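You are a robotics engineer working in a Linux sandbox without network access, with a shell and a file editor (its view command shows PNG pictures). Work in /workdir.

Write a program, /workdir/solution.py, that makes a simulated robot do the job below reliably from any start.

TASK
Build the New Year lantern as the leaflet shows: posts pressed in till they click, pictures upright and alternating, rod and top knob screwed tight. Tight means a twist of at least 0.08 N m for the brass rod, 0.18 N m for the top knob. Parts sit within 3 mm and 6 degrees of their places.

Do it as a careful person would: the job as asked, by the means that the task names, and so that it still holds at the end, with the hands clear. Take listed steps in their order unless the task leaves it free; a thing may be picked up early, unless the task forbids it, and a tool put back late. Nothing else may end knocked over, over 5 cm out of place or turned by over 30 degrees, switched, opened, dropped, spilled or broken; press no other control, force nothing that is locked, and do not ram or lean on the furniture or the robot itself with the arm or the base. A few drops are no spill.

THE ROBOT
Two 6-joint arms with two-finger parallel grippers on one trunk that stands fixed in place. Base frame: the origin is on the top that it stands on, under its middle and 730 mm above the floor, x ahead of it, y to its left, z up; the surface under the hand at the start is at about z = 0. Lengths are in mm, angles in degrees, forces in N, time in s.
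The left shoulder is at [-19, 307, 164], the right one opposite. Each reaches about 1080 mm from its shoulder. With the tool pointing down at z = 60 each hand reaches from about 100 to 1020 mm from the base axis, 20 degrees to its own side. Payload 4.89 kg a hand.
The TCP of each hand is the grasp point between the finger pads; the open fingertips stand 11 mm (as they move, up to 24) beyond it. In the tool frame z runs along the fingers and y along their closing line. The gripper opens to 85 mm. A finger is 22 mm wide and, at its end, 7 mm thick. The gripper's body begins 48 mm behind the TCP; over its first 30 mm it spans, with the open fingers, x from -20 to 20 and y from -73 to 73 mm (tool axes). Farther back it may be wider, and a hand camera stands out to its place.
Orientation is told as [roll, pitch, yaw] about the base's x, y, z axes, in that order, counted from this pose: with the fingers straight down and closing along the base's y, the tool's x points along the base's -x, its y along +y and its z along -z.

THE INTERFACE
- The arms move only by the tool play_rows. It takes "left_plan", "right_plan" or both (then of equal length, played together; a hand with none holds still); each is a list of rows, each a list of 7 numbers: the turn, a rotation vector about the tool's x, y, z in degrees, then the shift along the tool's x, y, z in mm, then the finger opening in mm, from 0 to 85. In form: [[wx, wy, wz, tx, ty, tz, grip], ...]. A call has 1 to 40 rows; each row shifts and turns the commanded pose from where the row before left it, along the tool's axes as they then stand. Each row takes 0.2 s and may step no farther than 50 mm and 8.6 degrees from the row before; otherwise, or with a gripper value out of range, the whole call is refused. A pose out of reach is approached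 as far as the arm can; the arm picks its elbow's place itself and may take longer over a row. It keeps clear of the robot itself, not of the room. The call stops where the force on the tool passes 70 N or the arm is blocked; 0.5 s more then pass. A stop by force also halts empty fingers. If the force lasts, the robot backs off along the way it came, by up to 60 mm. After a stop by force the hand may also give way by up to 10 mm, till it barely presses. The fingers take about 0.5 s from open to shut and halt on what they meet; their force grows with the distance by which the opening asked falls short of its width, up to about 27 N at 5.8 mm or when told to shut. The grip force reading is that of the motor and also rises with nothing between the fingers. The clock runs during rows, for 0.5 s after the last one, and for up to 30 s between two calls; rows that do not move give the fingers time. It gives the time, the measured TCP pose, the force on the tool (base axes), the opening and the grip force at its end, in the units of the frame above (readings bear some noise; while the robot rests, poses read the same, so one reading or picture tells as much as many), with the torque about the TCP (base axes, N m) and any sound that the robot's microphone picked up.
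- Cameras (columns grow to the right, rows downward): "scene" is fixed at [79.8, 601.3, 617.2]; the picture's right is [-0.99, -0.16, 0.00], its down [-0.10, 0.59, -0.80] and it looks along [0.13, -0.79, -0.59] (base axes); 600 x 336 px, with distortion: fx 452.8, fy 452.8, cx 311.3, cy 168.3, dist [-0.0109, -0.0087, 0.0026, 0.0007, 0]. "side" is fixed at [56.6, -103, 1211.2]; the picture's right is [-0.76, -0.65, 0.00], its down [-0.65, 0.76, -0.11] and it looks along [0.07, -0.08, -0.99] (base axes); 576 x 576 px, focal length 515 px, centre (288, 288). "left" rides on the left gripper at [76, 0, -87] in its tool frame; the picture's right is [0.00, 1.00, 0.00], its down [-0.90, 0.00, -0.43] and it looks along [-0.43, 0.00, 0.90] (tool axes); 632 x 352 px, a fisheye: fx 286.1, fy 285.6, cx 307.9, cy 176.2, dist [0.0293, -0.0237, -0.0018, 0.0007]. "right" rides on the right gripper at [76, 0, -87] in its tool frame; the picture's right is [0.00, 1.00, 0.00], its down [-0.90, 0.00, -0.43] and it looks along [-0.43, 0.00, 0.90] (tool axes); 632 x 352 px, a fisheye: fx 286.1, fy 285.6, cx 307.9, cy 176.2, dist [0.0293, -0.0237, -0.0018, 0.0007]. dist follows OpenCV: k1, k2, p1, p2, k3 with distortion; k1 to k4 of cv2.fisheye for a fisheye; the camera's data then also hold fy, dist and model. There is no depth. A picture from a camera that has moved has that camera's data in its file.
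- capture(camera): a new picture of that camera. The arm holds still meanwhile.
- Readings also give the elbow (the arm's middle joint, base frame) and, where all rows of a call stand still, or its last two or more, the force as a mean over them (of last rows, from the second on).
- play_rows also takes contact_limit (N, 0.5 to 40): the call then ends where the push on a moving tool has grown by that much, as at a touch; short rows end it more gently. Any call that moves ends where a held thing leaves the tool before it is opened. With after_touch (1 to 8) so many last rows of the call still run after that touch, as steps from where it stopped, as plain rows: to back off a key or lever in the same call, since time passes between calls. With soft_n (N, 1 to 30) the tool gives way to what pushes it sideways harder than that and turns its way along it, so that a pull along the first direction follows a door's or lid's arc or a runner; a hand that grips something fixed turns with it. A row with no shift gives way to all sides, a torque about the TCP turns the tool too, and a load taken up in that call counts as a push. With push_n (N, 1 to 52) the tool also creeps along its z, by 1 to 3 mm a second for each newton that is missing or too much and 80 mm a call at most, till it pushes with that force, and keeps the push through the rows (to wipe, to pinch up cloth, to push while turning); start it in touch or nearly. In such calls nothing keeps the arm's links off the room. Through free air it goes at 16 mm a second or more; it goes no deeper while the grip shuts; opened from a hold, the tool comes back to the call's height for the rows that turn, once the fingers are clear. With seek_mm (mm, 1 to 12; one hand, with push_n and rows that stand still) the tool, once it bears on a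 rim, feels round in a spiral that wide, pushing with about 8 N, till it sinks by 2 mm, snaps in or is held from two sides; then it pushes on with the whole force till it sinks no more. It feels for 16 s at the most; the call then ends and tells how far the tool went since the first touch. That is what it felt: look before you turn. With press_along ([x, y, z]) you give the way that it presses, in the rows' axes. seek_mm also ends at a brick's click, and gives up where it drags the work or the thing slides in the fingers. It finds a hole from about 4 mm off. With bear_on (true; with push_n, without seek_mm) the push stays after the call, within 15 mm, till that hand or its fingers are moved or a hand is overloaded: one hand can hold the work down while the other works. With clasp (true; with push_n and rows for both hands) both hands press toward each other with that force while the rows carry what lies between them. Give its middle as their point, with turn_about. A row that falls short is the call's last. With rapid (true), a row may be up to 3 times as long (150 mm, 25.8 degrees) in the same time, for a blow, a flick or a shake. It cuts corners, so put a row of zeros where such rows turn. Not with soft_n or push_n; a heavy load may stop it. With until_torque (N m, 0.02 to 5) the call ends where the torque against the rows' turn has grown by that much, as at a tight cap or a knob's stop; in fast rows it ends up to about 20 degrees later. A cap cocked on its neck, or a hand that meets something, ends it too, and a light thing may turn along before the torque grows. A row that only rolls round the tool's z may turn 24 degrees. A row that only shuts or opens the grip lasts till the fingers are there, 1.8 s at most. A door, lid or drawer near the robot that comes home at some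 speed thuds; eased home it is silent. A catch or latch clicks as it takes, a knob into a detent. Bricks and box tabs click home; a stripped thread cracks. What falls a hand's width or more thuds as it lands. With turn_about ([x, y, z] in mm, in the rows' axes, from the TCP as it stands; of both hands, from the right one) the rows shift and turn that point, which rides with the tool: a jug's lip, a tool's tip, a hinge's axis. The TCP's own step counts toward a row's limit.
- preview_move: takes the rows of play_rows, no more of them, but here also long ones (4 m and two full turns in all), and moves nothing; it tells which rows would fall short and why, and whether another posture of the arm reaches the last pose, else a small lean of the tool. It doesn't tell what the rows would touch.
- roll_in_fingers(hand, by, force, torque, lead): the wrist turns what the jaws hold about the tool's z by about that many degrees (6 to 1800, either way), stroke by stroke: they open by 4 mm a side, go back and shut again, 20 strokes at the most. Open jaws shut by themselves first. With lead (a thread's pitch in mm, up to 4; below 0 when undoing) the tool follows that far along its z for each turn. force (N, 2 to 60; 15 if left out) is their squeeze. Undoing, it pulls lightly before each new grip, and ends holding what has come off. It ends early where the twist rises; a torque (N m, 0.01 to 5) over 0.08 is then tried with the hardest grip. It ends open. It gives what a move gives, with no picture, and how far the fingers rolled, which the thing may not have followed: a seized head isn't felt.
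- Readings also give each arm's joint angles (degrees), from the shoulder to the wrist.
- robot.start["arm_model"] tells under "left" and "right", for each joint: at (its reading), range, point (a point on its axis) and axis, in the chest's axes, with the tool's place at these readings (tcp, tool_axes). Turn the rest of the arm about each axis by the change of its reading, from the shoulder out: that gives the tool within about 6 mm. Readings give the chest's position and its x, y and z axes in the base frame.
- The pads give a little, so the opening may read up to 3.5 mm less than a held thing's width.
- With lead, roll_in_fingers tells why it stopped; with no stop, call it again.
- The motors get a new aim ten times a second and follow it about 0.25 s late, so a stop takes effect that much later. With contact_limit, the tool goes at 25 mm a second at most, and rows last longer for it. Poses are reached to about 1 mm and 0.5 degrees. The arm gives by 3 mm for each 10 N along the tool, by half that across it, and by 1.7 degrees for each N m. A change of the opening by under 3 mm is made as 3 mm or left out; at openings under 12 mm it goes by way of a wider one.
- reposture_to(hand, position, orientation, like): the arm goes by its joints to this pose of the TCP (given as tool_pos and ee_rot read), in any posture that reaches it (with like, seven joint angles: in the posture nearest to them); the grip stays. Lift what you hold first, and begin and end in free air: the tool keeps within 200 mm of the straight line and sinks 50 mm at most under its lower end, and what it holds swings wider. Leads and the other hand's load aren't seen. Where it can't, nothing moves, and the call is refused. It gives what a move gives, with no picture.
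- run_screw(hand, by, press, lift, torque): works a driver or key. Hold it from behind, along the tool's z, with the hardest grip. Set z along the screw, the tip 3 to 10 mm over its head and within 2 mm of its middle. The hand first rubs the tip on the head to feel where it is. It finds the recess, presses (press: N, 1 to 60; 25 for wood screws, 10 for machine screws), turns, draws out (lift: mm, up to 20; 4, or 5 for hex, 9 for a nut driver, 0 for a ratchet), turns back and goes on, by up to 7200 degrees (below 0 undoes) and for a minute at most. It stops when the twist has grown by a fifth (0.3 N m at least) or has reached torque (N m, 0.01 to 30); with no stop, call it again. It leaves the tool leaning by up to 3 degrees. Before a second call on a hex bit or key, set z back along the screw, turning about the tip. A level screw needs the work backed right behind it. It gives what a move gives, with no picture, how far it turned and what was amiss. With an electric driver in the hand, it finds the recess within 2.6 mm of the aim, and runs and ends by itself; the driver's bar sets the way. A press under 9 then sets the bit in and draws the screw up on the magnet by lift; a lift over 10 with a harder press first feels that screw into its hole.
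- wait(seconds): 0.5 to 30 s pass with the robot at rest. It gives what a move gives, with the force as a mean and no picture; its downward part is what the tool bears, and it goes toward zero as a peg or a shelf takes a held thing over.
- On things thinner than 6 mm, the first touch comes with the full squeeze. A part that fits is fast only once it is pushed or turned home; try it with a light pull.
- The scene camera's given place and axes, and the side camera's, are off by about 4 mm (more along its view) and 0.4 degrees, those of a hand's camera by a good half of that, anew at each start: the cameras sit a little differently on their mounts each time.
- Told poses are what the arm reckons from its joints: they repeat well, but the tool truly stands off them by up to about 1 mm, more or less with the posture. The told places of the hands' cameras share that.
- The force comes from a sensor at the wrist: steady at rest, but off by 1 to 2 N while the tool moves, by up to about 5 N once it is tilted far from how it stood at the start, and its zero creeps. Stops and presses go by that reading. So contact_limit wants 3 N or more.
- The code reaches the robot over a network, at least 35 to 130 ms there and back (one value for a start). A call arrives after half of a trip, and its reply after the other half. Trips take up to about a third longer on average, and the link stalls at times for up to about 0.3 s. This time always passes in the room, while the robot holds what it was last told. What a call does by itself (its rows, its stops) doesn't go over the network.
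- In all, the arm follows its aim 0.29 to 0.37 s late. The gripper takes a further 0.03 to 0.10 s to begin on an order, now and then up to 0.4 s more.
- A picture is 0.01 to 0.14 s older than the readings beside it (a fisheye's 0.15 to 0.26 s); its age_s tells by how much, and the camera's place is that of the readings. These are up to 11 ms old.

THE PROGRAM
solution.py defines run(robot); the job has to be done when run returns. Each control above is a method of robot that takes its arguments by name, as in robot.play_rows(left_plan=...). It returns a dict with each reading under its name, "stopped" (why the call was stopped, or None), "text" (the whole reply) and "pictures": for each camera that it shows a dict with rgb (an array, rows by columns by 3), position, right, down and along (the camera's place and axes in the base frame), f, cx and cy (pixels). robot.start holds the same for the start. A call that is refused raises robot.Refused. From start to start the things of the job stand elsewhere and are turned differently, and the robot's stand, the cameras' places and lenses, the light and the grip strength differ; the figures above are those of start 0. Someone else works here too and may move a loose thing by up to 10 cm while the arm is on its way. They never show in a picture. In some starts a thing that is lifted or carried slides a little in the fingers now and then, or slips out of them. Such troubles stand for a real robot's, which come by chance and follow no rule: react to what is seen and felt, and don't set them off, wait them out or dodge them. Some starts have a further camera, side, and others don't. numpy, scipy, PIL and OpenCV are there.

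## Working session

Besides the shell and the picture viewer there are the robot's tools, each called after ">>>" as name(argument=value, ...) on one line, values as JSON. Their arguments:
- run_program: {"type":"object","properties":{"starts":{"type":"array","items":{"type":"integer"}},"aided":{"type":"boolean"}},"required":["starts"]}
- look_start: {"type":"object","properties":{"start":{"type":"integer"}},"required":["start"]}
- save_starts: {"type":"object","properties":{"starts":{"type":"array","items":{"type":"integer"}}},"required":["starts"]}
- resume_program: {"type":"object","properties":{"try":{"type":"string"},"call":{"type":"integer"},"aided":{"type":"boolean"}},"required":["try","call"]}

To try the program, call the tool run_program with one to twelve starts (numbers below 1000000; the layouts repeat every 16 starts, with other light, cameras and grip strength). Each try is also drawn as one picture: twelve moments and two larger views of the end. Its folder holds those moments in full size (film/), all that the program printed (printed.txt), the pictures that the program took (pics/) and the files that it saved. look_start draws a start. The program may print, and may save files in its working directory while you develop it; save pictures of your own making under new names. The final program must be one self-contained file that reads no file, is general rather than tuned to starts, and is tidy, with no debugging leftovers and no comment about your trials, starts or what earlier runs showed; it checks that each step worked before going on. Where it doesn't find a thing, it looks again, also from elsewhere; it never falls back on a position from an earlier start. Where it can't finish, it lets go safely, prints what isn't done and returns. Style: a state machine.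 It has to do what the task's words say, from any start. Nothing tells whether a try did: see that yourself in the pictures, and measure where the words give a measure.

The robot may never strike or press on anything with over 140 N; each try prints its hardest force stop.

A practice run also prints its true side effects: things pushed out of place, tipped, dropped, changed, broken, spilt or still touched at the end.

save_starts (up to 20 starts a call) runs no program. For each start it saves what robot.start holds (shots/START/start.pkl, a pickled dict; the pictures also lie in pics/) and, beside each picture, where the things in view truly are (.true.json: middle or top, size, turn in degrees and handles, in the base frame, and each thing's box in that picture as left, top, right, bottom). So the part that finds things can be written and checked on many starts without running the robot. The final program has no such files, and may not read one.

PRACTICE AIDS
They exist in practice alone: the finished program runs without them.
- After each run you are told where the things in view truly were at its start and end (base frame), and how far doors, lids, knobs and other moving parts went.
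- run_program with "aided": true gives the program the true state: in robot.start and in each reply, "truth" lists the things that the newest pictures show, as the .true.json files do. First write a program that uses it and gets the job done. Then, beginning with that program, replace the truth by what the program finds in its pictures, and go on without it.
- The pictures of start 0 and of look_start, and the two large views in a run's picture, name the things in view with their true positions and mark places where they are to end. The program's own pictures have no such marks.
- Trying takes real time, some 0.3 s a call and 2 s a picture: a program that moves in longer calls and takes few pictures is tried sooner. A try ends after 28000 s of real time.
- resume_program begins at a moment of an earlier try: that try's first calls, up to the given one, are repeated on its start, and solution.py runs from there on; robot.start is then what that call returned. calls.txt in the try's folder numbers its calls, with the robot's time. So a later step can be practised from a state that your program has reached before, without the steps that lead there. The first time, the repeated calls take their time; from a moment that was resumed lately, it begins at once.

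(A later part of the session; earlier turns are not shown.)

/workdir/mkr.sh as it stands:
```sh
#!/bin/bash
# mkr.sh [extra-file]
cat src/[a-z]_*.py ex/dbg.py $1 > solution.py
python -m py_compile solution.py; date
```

```bash
cd /workdir; cat src/k_job.py
```

```text
# ---------------------------------------------------------------- the job

class Step(collections.namedtuple("Step", "kind seats entry gates arrival short torque proud", defaults=(0, 0, 3.5))):
    """Where a part goes. Seats and heights are in the frame of what takes it.

    The part is carried to the height arrival, first meets what takes it at entry and passes tight openings at the
    gates. The fingers stop short of the seat by so much, and a screwed part is then tightened to the torque.
    It counts as seated where it seems to stand less than proud above its seat.
    """

    def above(self, height):
        """A height, counted from where the fingers stop."""
        return np.subtract(height, self.seats[0].p[2] + self.short)

    @property
    def column(self):
        """How far the hand comes straight down, and whether it must stand upright."""
        return self.above(self.arrival), self.torque > 0


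def on_axis(z):
    return [flat((0, 0), 0, z)]


def pane_step(kind, sides):
    return Step(kind, [side_place(k, BASE_TOP - 12) for k in sides], ROOF_SEAT, (ROOF_SEAT, BASE_TOP), 170, 8.7, 0, 7)


ROD_TOP, ROOF_SEAT = BASE_TOP + 175, CROWN_SEAT + 10
OVER_ROD = ROD_TOP + 30
POST_SEATS = [flat(POST_CIRCLE * heading(60 * k), 0, BASE_TOP - 10) for k in range(6)]
STEPS = [Step(ROD, on_axis(BASE_TOP), 37, (), 70, 8.3, 0.11),
         Step(RING, on_axis(BASE_TOP), ROD_TOP, (ROD_TOP, ROD_TOP - 20), OVER_ROD, proud=4),
         Step(TUBE, on_axis(BASE_TOP + 10), ROD_TOP, (BASE_TOP + 20,), OVER_ROD, proud=7),
         *6 * [Step(POST, POST_SEATS, BASE_TOP, (BASE_TOP,), 160, 2, proud=6)],
         Step(CROWN, on_axis(CROWN_SEAT), 132, (132, 128), OVER_ROD),
         *3 * [pane_step(BLOSSOM, (0, 2, 4))],
         *3 * [pane_step(BAMBOO, (1, 3, 5))],
         Step(ROOF, on_axis(ROOF_SEAT), ROD_TOP, (ROD_TOP - 35, ROD_TOP - 55, 140), OVER_ROD),
         Step(JADE, on_axis(ROOF_SEAT + 56), ROD_TOP, (ROD_TOP,), OVER_ROD),
         Step(KNOB, on_axis(ROOF_SEAT + 66), ROD_TOP, (), OVER_ROD, 7.4, 0.23)]
SHELVINGS = [*[Step(kind, [slot], 30, (30,), 150, proud=25) for kind in PANES for slot in RACK_SLOTS],
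             *[Step(POST, [hole], 20, (20,), 150, proud=25) for hole in POST_HOLES],
             Step(ROD, [ROD_HOLE], 20, (20,), 60, proud=25)]
LEAST_SCORE = {ROOF: 0.42, CROWN: 0.5, BASE: 0.45, RACK: 0.24, STAND: 0.25, TUBE: 0.35, RING: 0.3, JADE: 0.2,
               KNOB: 0.38}
PATIENCE = 12
AT_HOME = vec(40, 23)

# A part's trip by a move to a place, and the state that follows it.
Errand = collections.namedtuple("Errand", "part step move place then")


def on_table(kind, poses):
    level = poses[0].p[2]
    return Step(kind, poses, level + 20, (level + 12,), level + 35)


class Job:
    """The state machine: each state does one piece of work and gives the next state.

    After a trouble the work goes on from the stage that it was in.
    """

    def __init__(self, robot):
        self.world = World()
        self.arm = Arm(robot, self.world)
        self.eye = Eye(self.arm, self.world)
        self.planner = Planner(self.arm, self.world)
        self.hand = Hand(self.arm, self.eye, self.planner)
        self.loose = {kind: Thing(kind) for kind in LEAST_SCORE}
        self.base, self.rack, self.stand = (self.loose[kind] for kind in (BASE, RACK, STAND))
        self.world.things = [*self.loose.values(), Thing(ROD, self.stand, ROD_HOLE),
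                             *[Thing(POST, self.stand, hole) for hole in POST_HOLES],
                             *[Thing(PANES[k // 3], self.rack, slot) for k, slot in enumerate(RACK_SLOTS)]]
        self.views, self.table_edge = [], TABLE_LOW[1]
        self.homes, self.tracks = {}, NO_SOLIDS
        self.stage, self.troubles, self.missing = self.wake, 0, None
        self.errand = self.origin = self.unpressed = None

    def work(self):
        state = self.stage
        while state:
            note("state", self, state)
            self.world.haunts.clear()
            try:
                state = state()
            except Exception as trouble:
                print(f"Trouble: {trouble}.")
                note("trouble", trouble)
                self.troubles, self.missing = self.troubles + 1, getattr(trouble, "thing", None)
                state = self.recover
        self.report()

    def report(self):
        undone = [f"the {step.kind.name} is not in place" for step in STEPS[self.built:]]
        undone += ["a post has not clicked"] * bool(self.unpressed)
        undone += [f"the {holder.kind.name} is not back in its place" for holder in self.astray()]
        print(f"Not done: {'; '.join(dict.fromkeys(undone))}." if undone else "The lantern is built.")

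    # ---- finding the things

    def wake(self):
        """Raises both arms without swinging them, the left one looking about on its way out of the work."""
        arm = self.arm
        swing, roll = arm.joints[[0, 6]]
        if arm.joints[1] < -60:
            for lift, bend in ((-55, 25), (-30, 15), (0, 20)):
                arm.reposture("right", vec(swing, lift, 0, bend, lift + bend, 90, roll))
            arm.reposture("right", vec(40, 0, 0, 20, 20, 90, 40))
        else:
            arm.shift(max(0, 400 - arm.tool.p[2]) * UP)
        swing, roll = vec(arm.reply["left_joint angles"])[[0, 6]]
        for posture in ((0, 0, 70, 70, 90, roll), (0, 0, 70, 60, 100, 10), (-10, 0, 50, 15, 95, 10)):
            arm.reposture("left", vec(swing, posture))
            self.views.append(self.eye.snap("left"))
        arm.reposture("left", vec(swing, -20, 0, 40, 20, 90, 10))
        self.world.fixed = np.vstack([MAST, left_arm_balls(vec(arm.reply["left_joint angles"]))])
        return self.survey

    def survey(self):
        """Looks over the table; the shoulder only swings once the tall things near it are known."""
        self.stage = self.survey
        seen, near = np.zeros(len(TABLE_SPOTS)), 1 + 2 * (np.linalg.norm(TABLE_SPOTS - ARM_BASE, axis=1) < 380)
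        for _ in range(3):
            self.views += self.eye.look_round(4, seen, self.arm.joints[:1], near)
            self.take_stock()
            if self.rack.pose and self.stand.pose:
                self.views += self.eye.look_round(5, seen, None, near)
                self.take_stock()
                break
        if not (self.rack.pose and self.stand.pose):
            raise Trouble("the rack and the stand were not both found")
        return self.clear_rack

    def take_stock(self):
        """Finds every loose thing in the views, and what else stands on the table."""
        evidence, taken = Evidence(self.views), NO_SOLIDS
        for thing in self.loose.values():
            thing.put(None)
        for kind, thing in self.loose.items():
            riders = [(rider.kind, rider.seat) for rider in self.world.group(thing)[1:]]
            yaws = range(0, 360, 12) if riders else range(0, 60, 10) if kind.fold else (0,)
            pose, score = evidence.best(riders or [(kind, Pose())], yaws, taken)
            note("stock", thing, pose, score)
            if score > LEAST_SCORE[kind]:
                thing.put(pose)
                taken = np.vstack([taken, thing.solids()])
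        for thing in self.loose.values():
            if thing.pose and thing.kind.fold:
                self.eye.settle_on(self.views, thing)
        self.world.clutter, self.table_edge = clutter_seen(self.views, self.world.known())

    # ---- choosing errands

    def goals(self, part, step, holder):
        """The poses at which the fingers may leave the part: those of the step's seats that no like part takes."""
        seats = [holder.pose @ seat if holder else seat for seat in step.seats]
        taken = [thing.pose(part.kind.middle) for thing in self.world.things
                 if thing.pose and thing is not part and thing.kind.blocks is part.kind.blocks]
        return [seat @ turned + step.short * UP for seat in seats for turned in symmetries(part.kind)
                if all(norm(seat(part.kind.middle) - middle) > 20 for middle in taken)]

    def moves(self, part, step, holder):
        return self.planner.moves(part, self.goals(part, step, holder), *step.column)

    def plan(self, part, step, holder, moves=None):
        """The errand that does the step with this part, or None."""
        move = self.planner.passable(part, moves or self.moves(part, step, holder), step.column[0])
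        if move is None:
            return None
        place = Thing(part.kind)
        place.put(move.goal, holder)
        return Errand(part, step, move, place, self.stage)

    def free_spots(self, thing, radius, keep_out=NO_SOLIDS):
        """The thing's own place and others, as far as they are clear out to the radius, and the room beyond that."""
        spots = np.array([(x, y, 0) for x in range(0, 720, 12) for y in range(-1140, 400, 12)], float)
        spots = np.vstack([thing.pose.p * (1, 1, 0), spots])
        others = np.vstack([self.world.solids(self.world.group(thing)), solid((0, 0), 0, 70), solid(ARM_BASE, 0, 100),
                            self.tracks, keep_out])
        gaps = np.minimum(footprint_gaps(spots, others), spots[:, 1] - self.table_edge - 30) - radius
        return spots[gaps > 0], gaps[gaps > 0]

    def shelvings(self, kind):
        return [(step, self.rack if kind in PANES else self.stand) for step in SHELVINGS if step.kind is kind]

    def resting_steps(self, thing, keep_out):
        """Steps that put a thing aside, each with what then holds it: its holder, upright on the table, or lying."""
        kind, pose = thing.kind, thing.pose
        yield from ((step, shelf) for step, shelf in self.shelvings(kind) if thing.holder is not shelf)
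        rests = [(Pose(), kind.radius, (pose.yaw,))] * (kind not in PANES)
        rests += [(kind.lying, kind.height / 2, range(0, 360, 30))] * bool(kind.lying and pose.tilt > 15)
        for rest, radius, yaws in rests:
            spots, gaps = self.free_spots(thing, radius + 14, keep_out)
            away, out = np.linalg.norm(spots - pose.p, axis=1), np.linalg.norm((spots - ARM_BASE)[:, :2], axis=1)
            cost = 0.2 * away + 1000 * (away < 30) + 2 * np.maximum(0, 350 - out) + np.maximum(0, out - 620)
            cost -= np.minimum(gaps, 56)
            for _ in range(min(8, len(cost))):
                spot = spots[cost.argmin()]
                cost[np.linalg.norm(spots - spot, axis=1) < 60] += 1000
                yield on_table(kind, [flat(spot, yaw) @ rest for yaw in yaws]), None

    def parking(self, thing, keep_out=NO_SOLIDS, suits=lambda: True):
        """An errand that puts a thing aside where it suits, or lays it where it can be stood up from; or None."""
        start, held = (thing.holder, thing.seat), self.arm.held
        if thing is not held and not self.planner.takings(thing):
            return None
        options = list(self.resting_steps(thing, keep_out))
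        standing = [(step, holder) for step, holder in options if step.seats[0].tilt < 15]
        for step, holder in options:
            goals, self.arm.held = self.goals(thing, step, holder), None
            thing.put(goals[0] if goals else thing.pose, holder)
            suited = goals and (suits() or thing.pose.tilt > 15 and any(self.moves(thing, *way) for way in standing[:6]))
            (thing.holder, thing.seat), self.arm.held = start, held
            errand = suited and self.plan(thing, step, holder)
            if errand:
                return errand
        return None

    def detour(self, errand):
        """Sets out on an errand that only prepares the work; those count against the patience."""
        self.troubles, self.errand = self.troubles + 1, errand
        return self.fetch if self.troubles <= PATIENCE else self.recover

    # ---- making room

    def shoulder_gap(self, holder, pose):
        """The room between the swinging shoulder and what the holder holds, were it at this pose."""
        edges = [rider.seat((x * rider.kind.radius, 0, 0)) for rider in self.world.group(holder)[1:] for x in (-1, 0, 1)]
        away = np.linalg.norm((pose(np.reshape(edges, (-1, 3))) - ARM_BASE)[:, :2], axis=1)
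        return away.min(initial=1e3) - SHOULDER_SWEEP

    def plan_tow(self, holder, lack, ignore=()):
        panes = self.world.group(holder)[1:] if holder is self.rack else []
        return self.planner.tow(holder, panes or [holder], lack, self.table_edge, ignore)

    def make_room(self, holder, suits=lambda pose: True):
        """Slides a holder out of the shoulder's sweep to a pose that suits, or sets out to move a part that hinders
        that. Gives the next state, or None where neither can be done."""
        riders = self.world.group(holder)[1:]

        def lack(pose):
            off_mast = min(norm((pose @ rider.seat).p[:2]) for rider in riders)
            return max(0, 150 - off_mast, 12 - self.shoulder_gap(holder, pose)) or float(not suits(pose))

        tow = self.plan_tow(holder, lack)
        if tow:
            self.troubles += 1
            self.homes.setdefault(holder, holder.pose)
            self.tracks = np.vstack([self.tracks, *map(holder.solids, [holder.pose] + tow.path)])
            self.hand.tow(holder, tow)
            return self.stage if self.troubles <= PATIENCE else self.recover
        near = [thing for thing in self.loose.values() if thing.pose and not thing.holder and
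                thing not in (self.rack, self.stand) and len(self.world.group(thing)) == 1]
        for thing in sorted(near, key=lambda thing: norm(thing.pose.p - holder.pose.p))[:4]:
            tow = self.plan_tow(holder, lack, [thing])
            errand = tow and self.parking(thing, np.vstack([holder.solids(pose) for pose in tow.path]))
            if errand:
                return self.detour(errand)
        return None

    def clear_rack(self):
        self.stage = self.clear_rack
        return self.shoulder_gap(self.rack, self.rack.pose) < 5 and self.make_room(self.rack) or self.place_base

    def rehearse(self):
        """The least merit among the best moves of all the steps, were the lantern built where the base now stands."""
        kept, least = [(thing, thing.holder, thing.seat) for thing in self.world.things], 2.0
        for step in STEPS:
            parts = self.parts_for(step)
            part, moves = self.choose(step, [part for part in parts if part.pose] or parts)
            if not (moves and moves[0].merit > 0.75) and part.pose:
                goals = self.goals(part, step, self.base)
                moves = self.planner.placings(part, goals, *step.column, upright_grips(step.kind))
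                least = least if moves else -1.0
            if least < 0:
                break
            least = min([least] + [move.merit for move in moves[:1]])
            part.put(moves[0].goal - step.short * UP if moves else self.base.pose @ step.seats[0], self.base)
        for thing, holder, seat in kept:
            thing.holder, thing.seat = holder, seat
        return least

    def place_base(self):
        """Chooses a pose for the base at which every step can be done, and sets out to take it there."""
        self.stage, base, start = self.place_base, self.base, self.base.pose
        if not start:
            raise Missing(base, "has not been seen")
        spots, gaps = self.free_spots(base, BASE.radius + 4)
        away, out = np.linalg.norm(spots - start.p, axis=1), np.linalg.norm((spots - ARM_BASE)[:, :2], axis=1)
        cost = (0.1 * away - 45 * (away < 1) + 1.2 * np.maximum(0, 365 - out) + 0.15 * np.maximum(0, out - 520) -
                0.8 * np.minimum(gaps, 26) + np.maximum(0, 290 - np.linalg.norm(spots, axis=1)))
        cost[(out < 305) | (out > 800)] = math.inf
        best = (0.0, None)
        for _ in range(6 + 3 * self.troubles):
            if cost.min(initial=math.inf) == math.inf or best[0] > 0.7:
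                break
            spot = spots[cost.argmin()]
            cost[np.linalg.norm(spots - spot, axis=1) < 40] = math.inf
            stays = norm(spot - start.p) < 1
            errand = None if stays else self.plan(base, on_table(BASE, [flat(spot, start.yaw)]), None)
            if stays or errand:
                base.put(start if stays else errand.place.pose)
                best = max(best, (self.rehearse(), errand), key=lambda option: option[0])
                note("site", spot, best[0])
                base.put(start)
        if best[0] <= 0:
            raise Trouble("there is no place to build the lantern")
        self.errand = best[1] and best[1]._replace(then=self.calibrate)
        return self.fetch if self.errand else self.calibrate

    def calibrate(self):
        self.stage, self.arm.opening = self.calibrate, 85.0
        self.eye.calibrate(self.base)
        self.troubles = 0
        return self.next_step

    # ---- building

    @property
    def built(self):
        """How many steps are done."""
        return len(self.world.group(self.base)) - 1

    def parts_for(self, step):
        return [thing for thing in self.world.things if thing.kind is step.kind and thing.holder is not self.base]

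    def choose(self, step, parts):
        """The one of the parts that is best taken next for the step, and its moves."""
        best = (parts[0], [])
        for part in sorted((part for part in parts if part.pose), key=lambda part: -norm(part.pose.p - ARM_BASE)):
            moves = self.moves(part, step, self.base)
            if moves and (not best[1] or moves[0].merit > best[1][0].merit):
                best = (part, moves)
            if moves and moves[0].merit > 0.7:
                break
        return best

    def next_step(self):
        """Chooses how to do the next step: straight away, or by standing its part where it is better taken."""
        self.stage = self.next_step
        if self.unpressed:
            return self.press
        if self.built == len(STEPS):
            return self.tidy
        step = STEPS[self.built]
        parts = [part for part in self.parts_for(step) if part.pose]
        if not parts:
            raise Missing(self.parts_for(step)[0], "has not been seen")
        shelved = [part for part in parts if part.holder in (self.rack, self.stand)]
        strays = sorted((part for part in parts if part not in shelved), key=lambda part: part is not self.arm.held)
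        for group in [[part] for part in strays] + [shelved] * bool(shelved):
            part, moves = self.choose(step, group)
            self.errand = moves and self.plan(part, step, self.base, moves)
            if not self.errand or self.errand.move.merit < 0.45:
                least = 0.3 + (self.errand.move.merit if self.errand else 0)
                aside = self.parking(part, suits=lambda: any(m.merit > least for m in self.moves(part, step, self.base)))
                if aside:
                    return self.detour(aside)
            if self.errand:
                return self.fetch
            if part is self.arm.held:
                raise Trouble(f"there is nowhere to put the {step.kind.name}")
        return self.unblock

    def unblock(self):
        """Slides a holder that keeps the hand from the next part."""
        step = STEPS[self.built]
        for holder in (self.stand, self.rack):
            parts = [part for part in self.parts_for(step) if part.holder is holder]
            if parts or self.shoulder_gap(holder, holder.pose) < 5:
                state = self.make_room(holder, lambda pose: not parts or self.planner.in_reach(parts[0], holder, pose))
                if state:
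                    return state
        if self.parts_for(step)[0].holder is None:
            raise Missing(self.parts_for(step)[0], "cannot be taken as it seems to lie")
        raise Trouble(f"there is no way to take the {step.kind.name}")

    def fetch(self):
        """Takes the errand's part; one that is already in its thread is only gripped."""
        part, step, move, place, _ = self.errand
        note("move", part, move)
        if part is self.arm.held:
            return self.bring
        self.origin, off = part.pose, part.pose.p - place.pose.p
        if step.torque and norm(off[:2]) < 4 and off[2] < -2:
            self.hand.approach(part, move.grip, move.way_in)
            self.hand.close_on(part, move.grip, move.way_in)
            return self.tighten
        self.hand.take(part, move.grip, move.way_in)
        return self.bring

    def bring(self):
        """Carries the part to just over its place and measures both from there."""
        arm, hand, eye, (part, step, _, place, _) = self.arm, self.hand, self.eye, self.errand
        over = lambda height: hand.tool_for(place.pose) + step.above(height) * UP
        measure_holder = lambda view: eye.confirm(view, place.holder, disc(8), (-3, -1.5, 0, 1.5, 3))
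        if part.kind is ROOF and place.holder and self.troubles:
            for past_roof in eye.look_about(place.pose.p, 300, [(0, 1, 0)]):
                measure_holder(past_roof)
        hand.go(over(step.arrival))
        if step.arrival > step.entry + HOVER + 12 and not arm.line(over(step.entry + HOVER), 5, contact_limit=5):
            raise Missing(place.holder)
        if part.kind is not BASE:
            view = eye.snap()
            hand.measure_held(view)
            if place.holder and part.kind is not ROOF:
                measure_holder(view)
        if step.torque:
            level, aside = (BASE_TOP, 22) if part.kind is ROD else (ROD_TOP, 8.5)
            hand.gauge(place.pose + step.above(level) * UP + aside * arm.tool.R[:, 1])
            hand.measure_held(eye.snap(), gauged=True)
        arm.settle(over(step.entry + 5), 0.4 if place.holder else 2)
        return self.fit

    def fit(self):
        """Lowers the part into its place and lets go of it, unless it is to be screwed."""
        arm, hand, (part, step, move, place, _) = self.arm, self.hand, self.errand
        gates, arm.snapped = step.above(step.gates), False
        if place.holder is None:
            hand.lower(hand.tool_for(place.pose), gates, limit=5 if part.kind is BASE else 3.5, beyond=4)
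        else:
            beyond = 0 if part.kind in PANES and step.short else 2.5
            tool = hand.feel_in(place.pose, gates, beyond, step.above(step.entry) / 2 if step.torque else 2.5)
            if step.torque:
                return self.tighten
            if part.kind is POST and place.holder is self.base:
                if not arm.snapped:
                    hand.lower(tool, (), limit=13, beyond=8)
                self.unpressed = None if arm.snapped else part
        hand.let_go(place.pose - step.short * UP if place.holder else part.kind.resting(place.pose), place.holder)
        arm.shift(BACK_OFF * move.way_out, 12)
        return self.press if self.unpressed else self.check

    def press(self):
        post = self.unpressed
        if not self.hand.press(post.pose((0, 0, POST.height + 2)), 48):
            raise Missing(post, "did not click")
        self.unpressed = None
        return self.check

    def tighten(self):
        part, step, move, place, _ = self.errand
        self.arm.held = None
        part.put(place.pose - step.short * UP)
        tight = self.hand.screw(step.torque)
        self.arm.set_fingers(move.grip.opening)
        self.arm.shift(BACK_OFF * move.way_out, 12)
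        if not tight:
            raise Missing(part, "does not come tight")
        part.put(part.pose, self.base)
        return self.check

    def check(self):
        """Looks whether the part is where it was left, and sits as deep as it should."""
        part, step, _, place, then = self.errand
        view, seat = self.eye.snap(), part.seat
        self.eye.confirm(view, place.holder or part, disc(8, 1.2), range(-30, 30, 2) if step.torque else range(-8, 9, 2))
        if place.holder is self.base:
            heights, slack = np.linspace(-3 * UP, 16 * UP, 20), vec(0.5, 0.5, 3, 0.5, 0.5, 0)
            found = self.eye.measure([view], part, heights, slack=slack)
            note("check", part, found, part.seat.p[2] - seat.p[2])
            if part.kind is not POST and not (found and part.seat.p[2] - seat.p[2] < step.proud):
                raise Missing(part, "does not seem to sit in its place")
            part.seat, self.troubles, self.planner.failed = seat, 0, []
        return then

    # ---- after a trouble

    def recover(self):
        """Draws back; where the troubles do not end, gives up the stage for the tidying or the finish."""
        if self.troubles > PATIENCE:
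            self.troubles, self.missing = 0, None
            self.stage = {self.tidy: self.finish, self.finish: None}.get(self.stage, self.tidy)
        if self.stage is None:
            return None
        self.hand.draw_back()
        return self.search if self.missing else self.resume

    def search(self):
        """Finds the missing thing anew; a part that turns out to sit in a seat counts as put there."""
        thing, errand, self.missing = self.missing, self.errand, None
        last, seatings, guesses = thing.pose, self.shelvings(thing.kind), [thing.pose]
        if errand and errand.part is thing:
            guesses += [self.origin, errand.place.pose - errand.step.short * UP]
            if errand.place.holder and (thing.holder is self.base or not errand.step.torque):
                seatings.append((errand.step, errand.place.holder))
        thing.put(last)
        self.unpressed = None if thing is self.unpressed else self.unpressed
        if self.eye.search(thing, [pose for pose in guesses if last and pose and norm((pose.p - last.p)[:2]) < 40]):
            self.lodge(thing, seatings)
        else:
            print(f"The {thing.kind.name} was not found.")
            thing.put(last if thing in (self.base, self.rack, self.stand) else None)
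        return self.resume

    def lodge(self, part, seatings):
        for step, holder in seatings:
            for seat in (goal - step.short * UP for goal in self.goals(part, step, holder)):
                x, y, z = seat.inverse()(part.pose.p)
                twisted = seat.gap_to(part.pose)[1] if part.kind.fold else part.pose.tilt
                if abs(x) < (15 if holder is self.rack else 3) and abs(y) < 3 and -25 < z < step.proud and twisted < 5:
                    part.put(seat if holder is self.base else part.pose - z * UP, holder)
                    part.just_found = holder is not self.base
                    self.unpressed = part if part.kind is POST and holder is self.base else self.unpressed
                    return

    def resume(self):
        """Goes on with the stage; first puts down what is held, unless the stage is to try again with it."""
        held = self.arm.held
        again = self.stage == self.next_step and self.errand and self.errand.place.holder is self.base
        if held is None or self.stage == self.finish or again and self.troubles % 3:
            return self.stage
        self.errand = self.parking(held)
        if not self.errand:
            raise Trouble(f"there is nowhere to put the {held.kind.name}")
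        return self.fetch

    # ---- ending

    def homesick(self, holder, share, pose):
        """By how much a holder at this pose would be farther from its home than this share of what will do."""
        return np.maximum(0, pose.gap_to(self.homes[holder]) - share * AT_HOME) @ (1, 1.6)

    def astray(self):
        return [holder for holder in self.homes if self.homesick(holder, 1, holder.pose)]

    def tidy(self):
        """Slides the rack and the stand back to where they stood."""
        self.stage = self.tidy
        for holder, share in itertools.product(reversed(self.homes), (0.5, 0.85)):
            lack = functools.partial(self.homesick, holder, share)
            tow = lack(holder.pose) > 6 and self.plan_tow(holder, lack)
            if tow:
                self.troubles += 1
                self.hand.tow(holder, tow)
                return self.tidy if self.troubles <= PATIENCE else self.finish
        return self.finish

    def finish(self):
        """Sets down what may still be held, and takes the hand well away from the lantern."""
        self.stage, arm = self.finish, self.arm
        if arm.held:
            self.hand.lower(arm.aim - arm.held.points[:, 2].min() * UP, limit=4)
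            self.hand.let_go(arm.held.pose)
            arm.shift(BACK_OFF * UP, 12)
        if self.base.pose:
            self.eye.look_at(self.base.pose((0, 0, 100)), 400)
        return None


def run(robot):
    Job(robot).work()
```

```bash
cd /workdir; cat ex/dbg.py; cat tmp/snap.py; (echo 8 9 10 11 12 13 14 15 | tr ' ' '\n' | xargs -P2 -I{} sh -c 'python tmp/snap.py {} > tmp/snap{}.log 2>&1' &) ; ./mkr.sh
```

```text
# ======== debugging hooks
import pickle, time, traceback, sys, os
np.set_printoptions(precision=1, suppress=True, linewidth=200)
D = dict(calls=0, truth=[], t=0, n=0, job=None, takes={})
NAMES = {'base': 'lantern base', 'crown': 'lantern crown', 'roof': 'lantern roof', 'rod': 'brass rod', 'post': 'lantern post'}
SABOTAGE = {}
class Spy:
    def __init__(s, robot): s._r = robot; s.start = robot.start; s.Refused = robot.Refused
    def __getattr__(s, name):
        f = getattr(s._r, name)
        def g(**k):
            if name == 'play_rows' and D.get('drop') is not None and len(k['right_plan']) > 4:
                rows = k['right_plan']; n = int(D.pop('drop') * (len(rows) - 3)); g0 = rows[0][6]; wide = min(85, D['job'].arm.gap + 14); say('  SABOTAGE row', n, 'of', len(rows))
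                k['right_plan'] = rows[:n] + [row[:6] + [wide] for row in rows[n:n + 2]] + [[0] * 6 + [wide]] * 2 + [[0] * 6 + [g0]] * 3
            r = f(**k); D['calls'] += 1; D['t'] = r.get('t', D['t'])
            if name == 'capture': D['truth'] = r.get('truth', []); D['pic'] = D['calls']
            return r
        return g
def dump(job):
    W = job.world; ix = lambda h: None if h is None else 'arm' if h is job.arm else W.things.index(h)
    return dict(things=[(ix(t.holder), t.seat and (t.seat.p, t.seat.R)) for t in W.things], tool=(job.arm.tool.p, job.arm.tool.R), q=job.arm.joints,
                mount=(job.eye.mount.p, job.eye.mount.R), clutter=W.clutter, fixed=W.fixed, edge=job.table_edge, tracks=job.tracks,
                home={W.things.index(h): (p.p, p.R) for h, p in job.homes.items()}, gap=job.arm.gap, opening=job.arm.opening, calls=D['calls'], truth=D['truth'])
def say(*a): print(f"[{D['calls']} {D['t']:.0f}s]", *a)
def off_truth(thing, pose):
    c = pose((0, 0, thing.kind.height / 2)); T = [t for t in D['truth'] if t['name'] == NAMES.get(thing.kind.name, thing.kind.name)]
    if not T: return ''
    t = min(T, key=lambda t: norm(vec(t['centre']) - c)); per = 360 / thing.kind.fold if thing.kind.fold else 0
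    return f"err {c - t['centre']} yaw {wrap(pose.yaw - t['yaw'], per) if per else 0:.0f} tilt {pose.tilt:.1f}/{t['tilt']}"
REC = []
def note(tag, *a):
    if tag == 'play':
        r = a[0].reply
        if r['stopped']: say('  stop:', r['stopped'][:110].replace('the force on the tool changed by as much as was asked', 'LIM').split('; the comm')[0], 'F', a[0].force, 'p', a[0].tool.p)
        if 'heard' in r['text']: say('  ', r['text'][r['text'].index('heard'):][:40].split('\n')[0])
    elif tag == 'measure':
        thing, pose, on_edges, tone, views, shape, found = a
        say(f"  see {thing.kind.name} {'ok' if found else 'NO'} q {on_edges:.2f} tone {tone if tone is None else round(tone, 2)} moved {pose.p - thing.pose.p} {wrap(pose.yaw - thing.pose.yaw):.1f}", off_truth(thing, pose))
        REC.append(dict(dump(D['job']), thing=D['job'].world.things.index(thing), pose=(pose.p, pose.R), q_edges=on_edges, tone=tone, pic=D['pic'], state=D['state']))
    elif tag == 'candidates':
        thing, centre, reach, guesses, views, found = a
        for merit, seen in found[:3]:
            say(f"  cand {thing.kind.name} {merit:.2f} q {seen.on_edges:.2f} tone {seen.tone and round(seen.tone, 2)} at {seen.pose(thing.kind.middle)} z {seen.pose.R[:, 2]}", off_truth(thing, seen.pose))
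        REC.append(dict(dump(D['job']), thing=None, state='cand', what=D['job'].world.things.index(thing), centre=centre, reach=reach, guesses=[(g.p, g.R) for g in guesses], views=[v.rec for v in views], found=[(m, (s.pose.p, s.pose.R), s.on_edges, s.tone) for m, s in found]))
    elif tag == 'calibrate': say('  calibrate q %.2f' % a[2], 'mount', a[3].p, np.round(rotvec_of(a[3].R) * 10) , off_truth(a[0], a[1]))
    elif tag == 'grasp': say('  grasp', a[0].kind.name, 'gap', a[2].gap, 'F', a[2].force, 'off', a[2].tool.p - a[2].aim.p)
    elif tag == 'lower': say('  lower', a[0].tool.p - a[1].p, 'F', a[0].force)
    elif tag == 'screw': say('  screw', a[0].reply['stopped'], a[0].tool.p, {k: v for k, v in a[0].reply.items() if 'roll' in k or k in ('right_torque', 'right_finger_gap')})
    elif tag == 'stock': D.setdefault('stock', {})[a[0].kind.name] = f"{a[0].kind.name[:5]} {a[1].p[0]:.0f},{a[1].p[1]:.0f} {a[2]:.2f}"
    elif tag == 'site': say('  site', a[0], round(a[1], 2))
    elif tag == 'move':
        t = a[0].pose @ a[1].grip.tool; g = a[1].goal @ a[1].grip.tool
        say('  move', a[0].kind.name, a[0].pose.p, 'z', np.round(t.R[:, 2] * 10), 'to', a[1].goal.p, 'z', np.round(g.R[:, 2] * 10), 'merit %.2f' % a[1].merit, 'w', a[1].grip.width)
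    elif tag == 'trouble':
        if not isinstance(a[0], Trouble): print(''.join(traceback.format_exception(a[0])))
    elif tag == 'check': say('  check', a[0].kind.name, a[1], '%.1f' % a[2])
    elif tag == 'state':
        D['job'], D['state'] = a[0], a[1].__name__
        if D.get('stock'): say('  stock', '; '.join(D.pop('stock').values()))
        say(D['state'], f'cpu {time.process_time():.0f}')
        REC.append(dict(dump(a[0]), state=D['state'], thing=None))
    else: say('  ' + tag, *a)
_snap = Eye.snap
def snap(self, hand='right'):
    view = _snap(self, hand)
    view.rec = dict(pic=D['pic'], tool=(view.tool.p, view.tool.R), gap=self.arm.gap, q=self.arm.joints, mount=(self.mount.p, self.mount.R))
    return view
Eye.snap = snap
_take = Hand.take
def take(self, thing, grip, way_in):
    _take(self, thing, grip, way_in)
    name = thing.kind.name; n = D['takes'][name] = D['takes'].get(name, 0) + 1
    how = D['plan'].get((name, n))
    D['drop'] = how
Hand.take = take
_run = run
def run(robot):
    D['plan'] = SABOTAGE.get(int(os.getcwd().split('start')[-1]), {})
    try: _run(Spy(robot))
    except Exception: traceback.print_exc(file=sys.stdout)
    finally: pickle.dump(REC, open('rec.pkl', 'wb'))
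import sys
args=sys.argv[1:]; sys.argv=['x']
exec(open('/workdir/tmp/mock.py').read())
def dumpjob(job,m):
    W=job.world; ix=lambda h: None if h is None else W.things.index(h)
    return dict(things=[(ix(t.holder),t.seat and (t.seat.p,t.seat.R)) for t in W.things],q=m.q.copy(),tracks=job.tracks,homes={W.things.index(h):(p.p,p.R) for h,p in job.homes.items()},built=job.built,
                part=W.things.index(job.errand.part))
for s in map(int,args):
    S={}
    def hook(job,state,m,out):
        if state==job.fetch and job.errand.place.holder is job.base: S[job.built]=dumpjob(job,m)
    mock(s,hook=hook); pickle.dump(S,open(f'/workdir/tmp/snap{s}.pkl','wb'))
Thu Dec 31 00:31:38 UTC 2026
```

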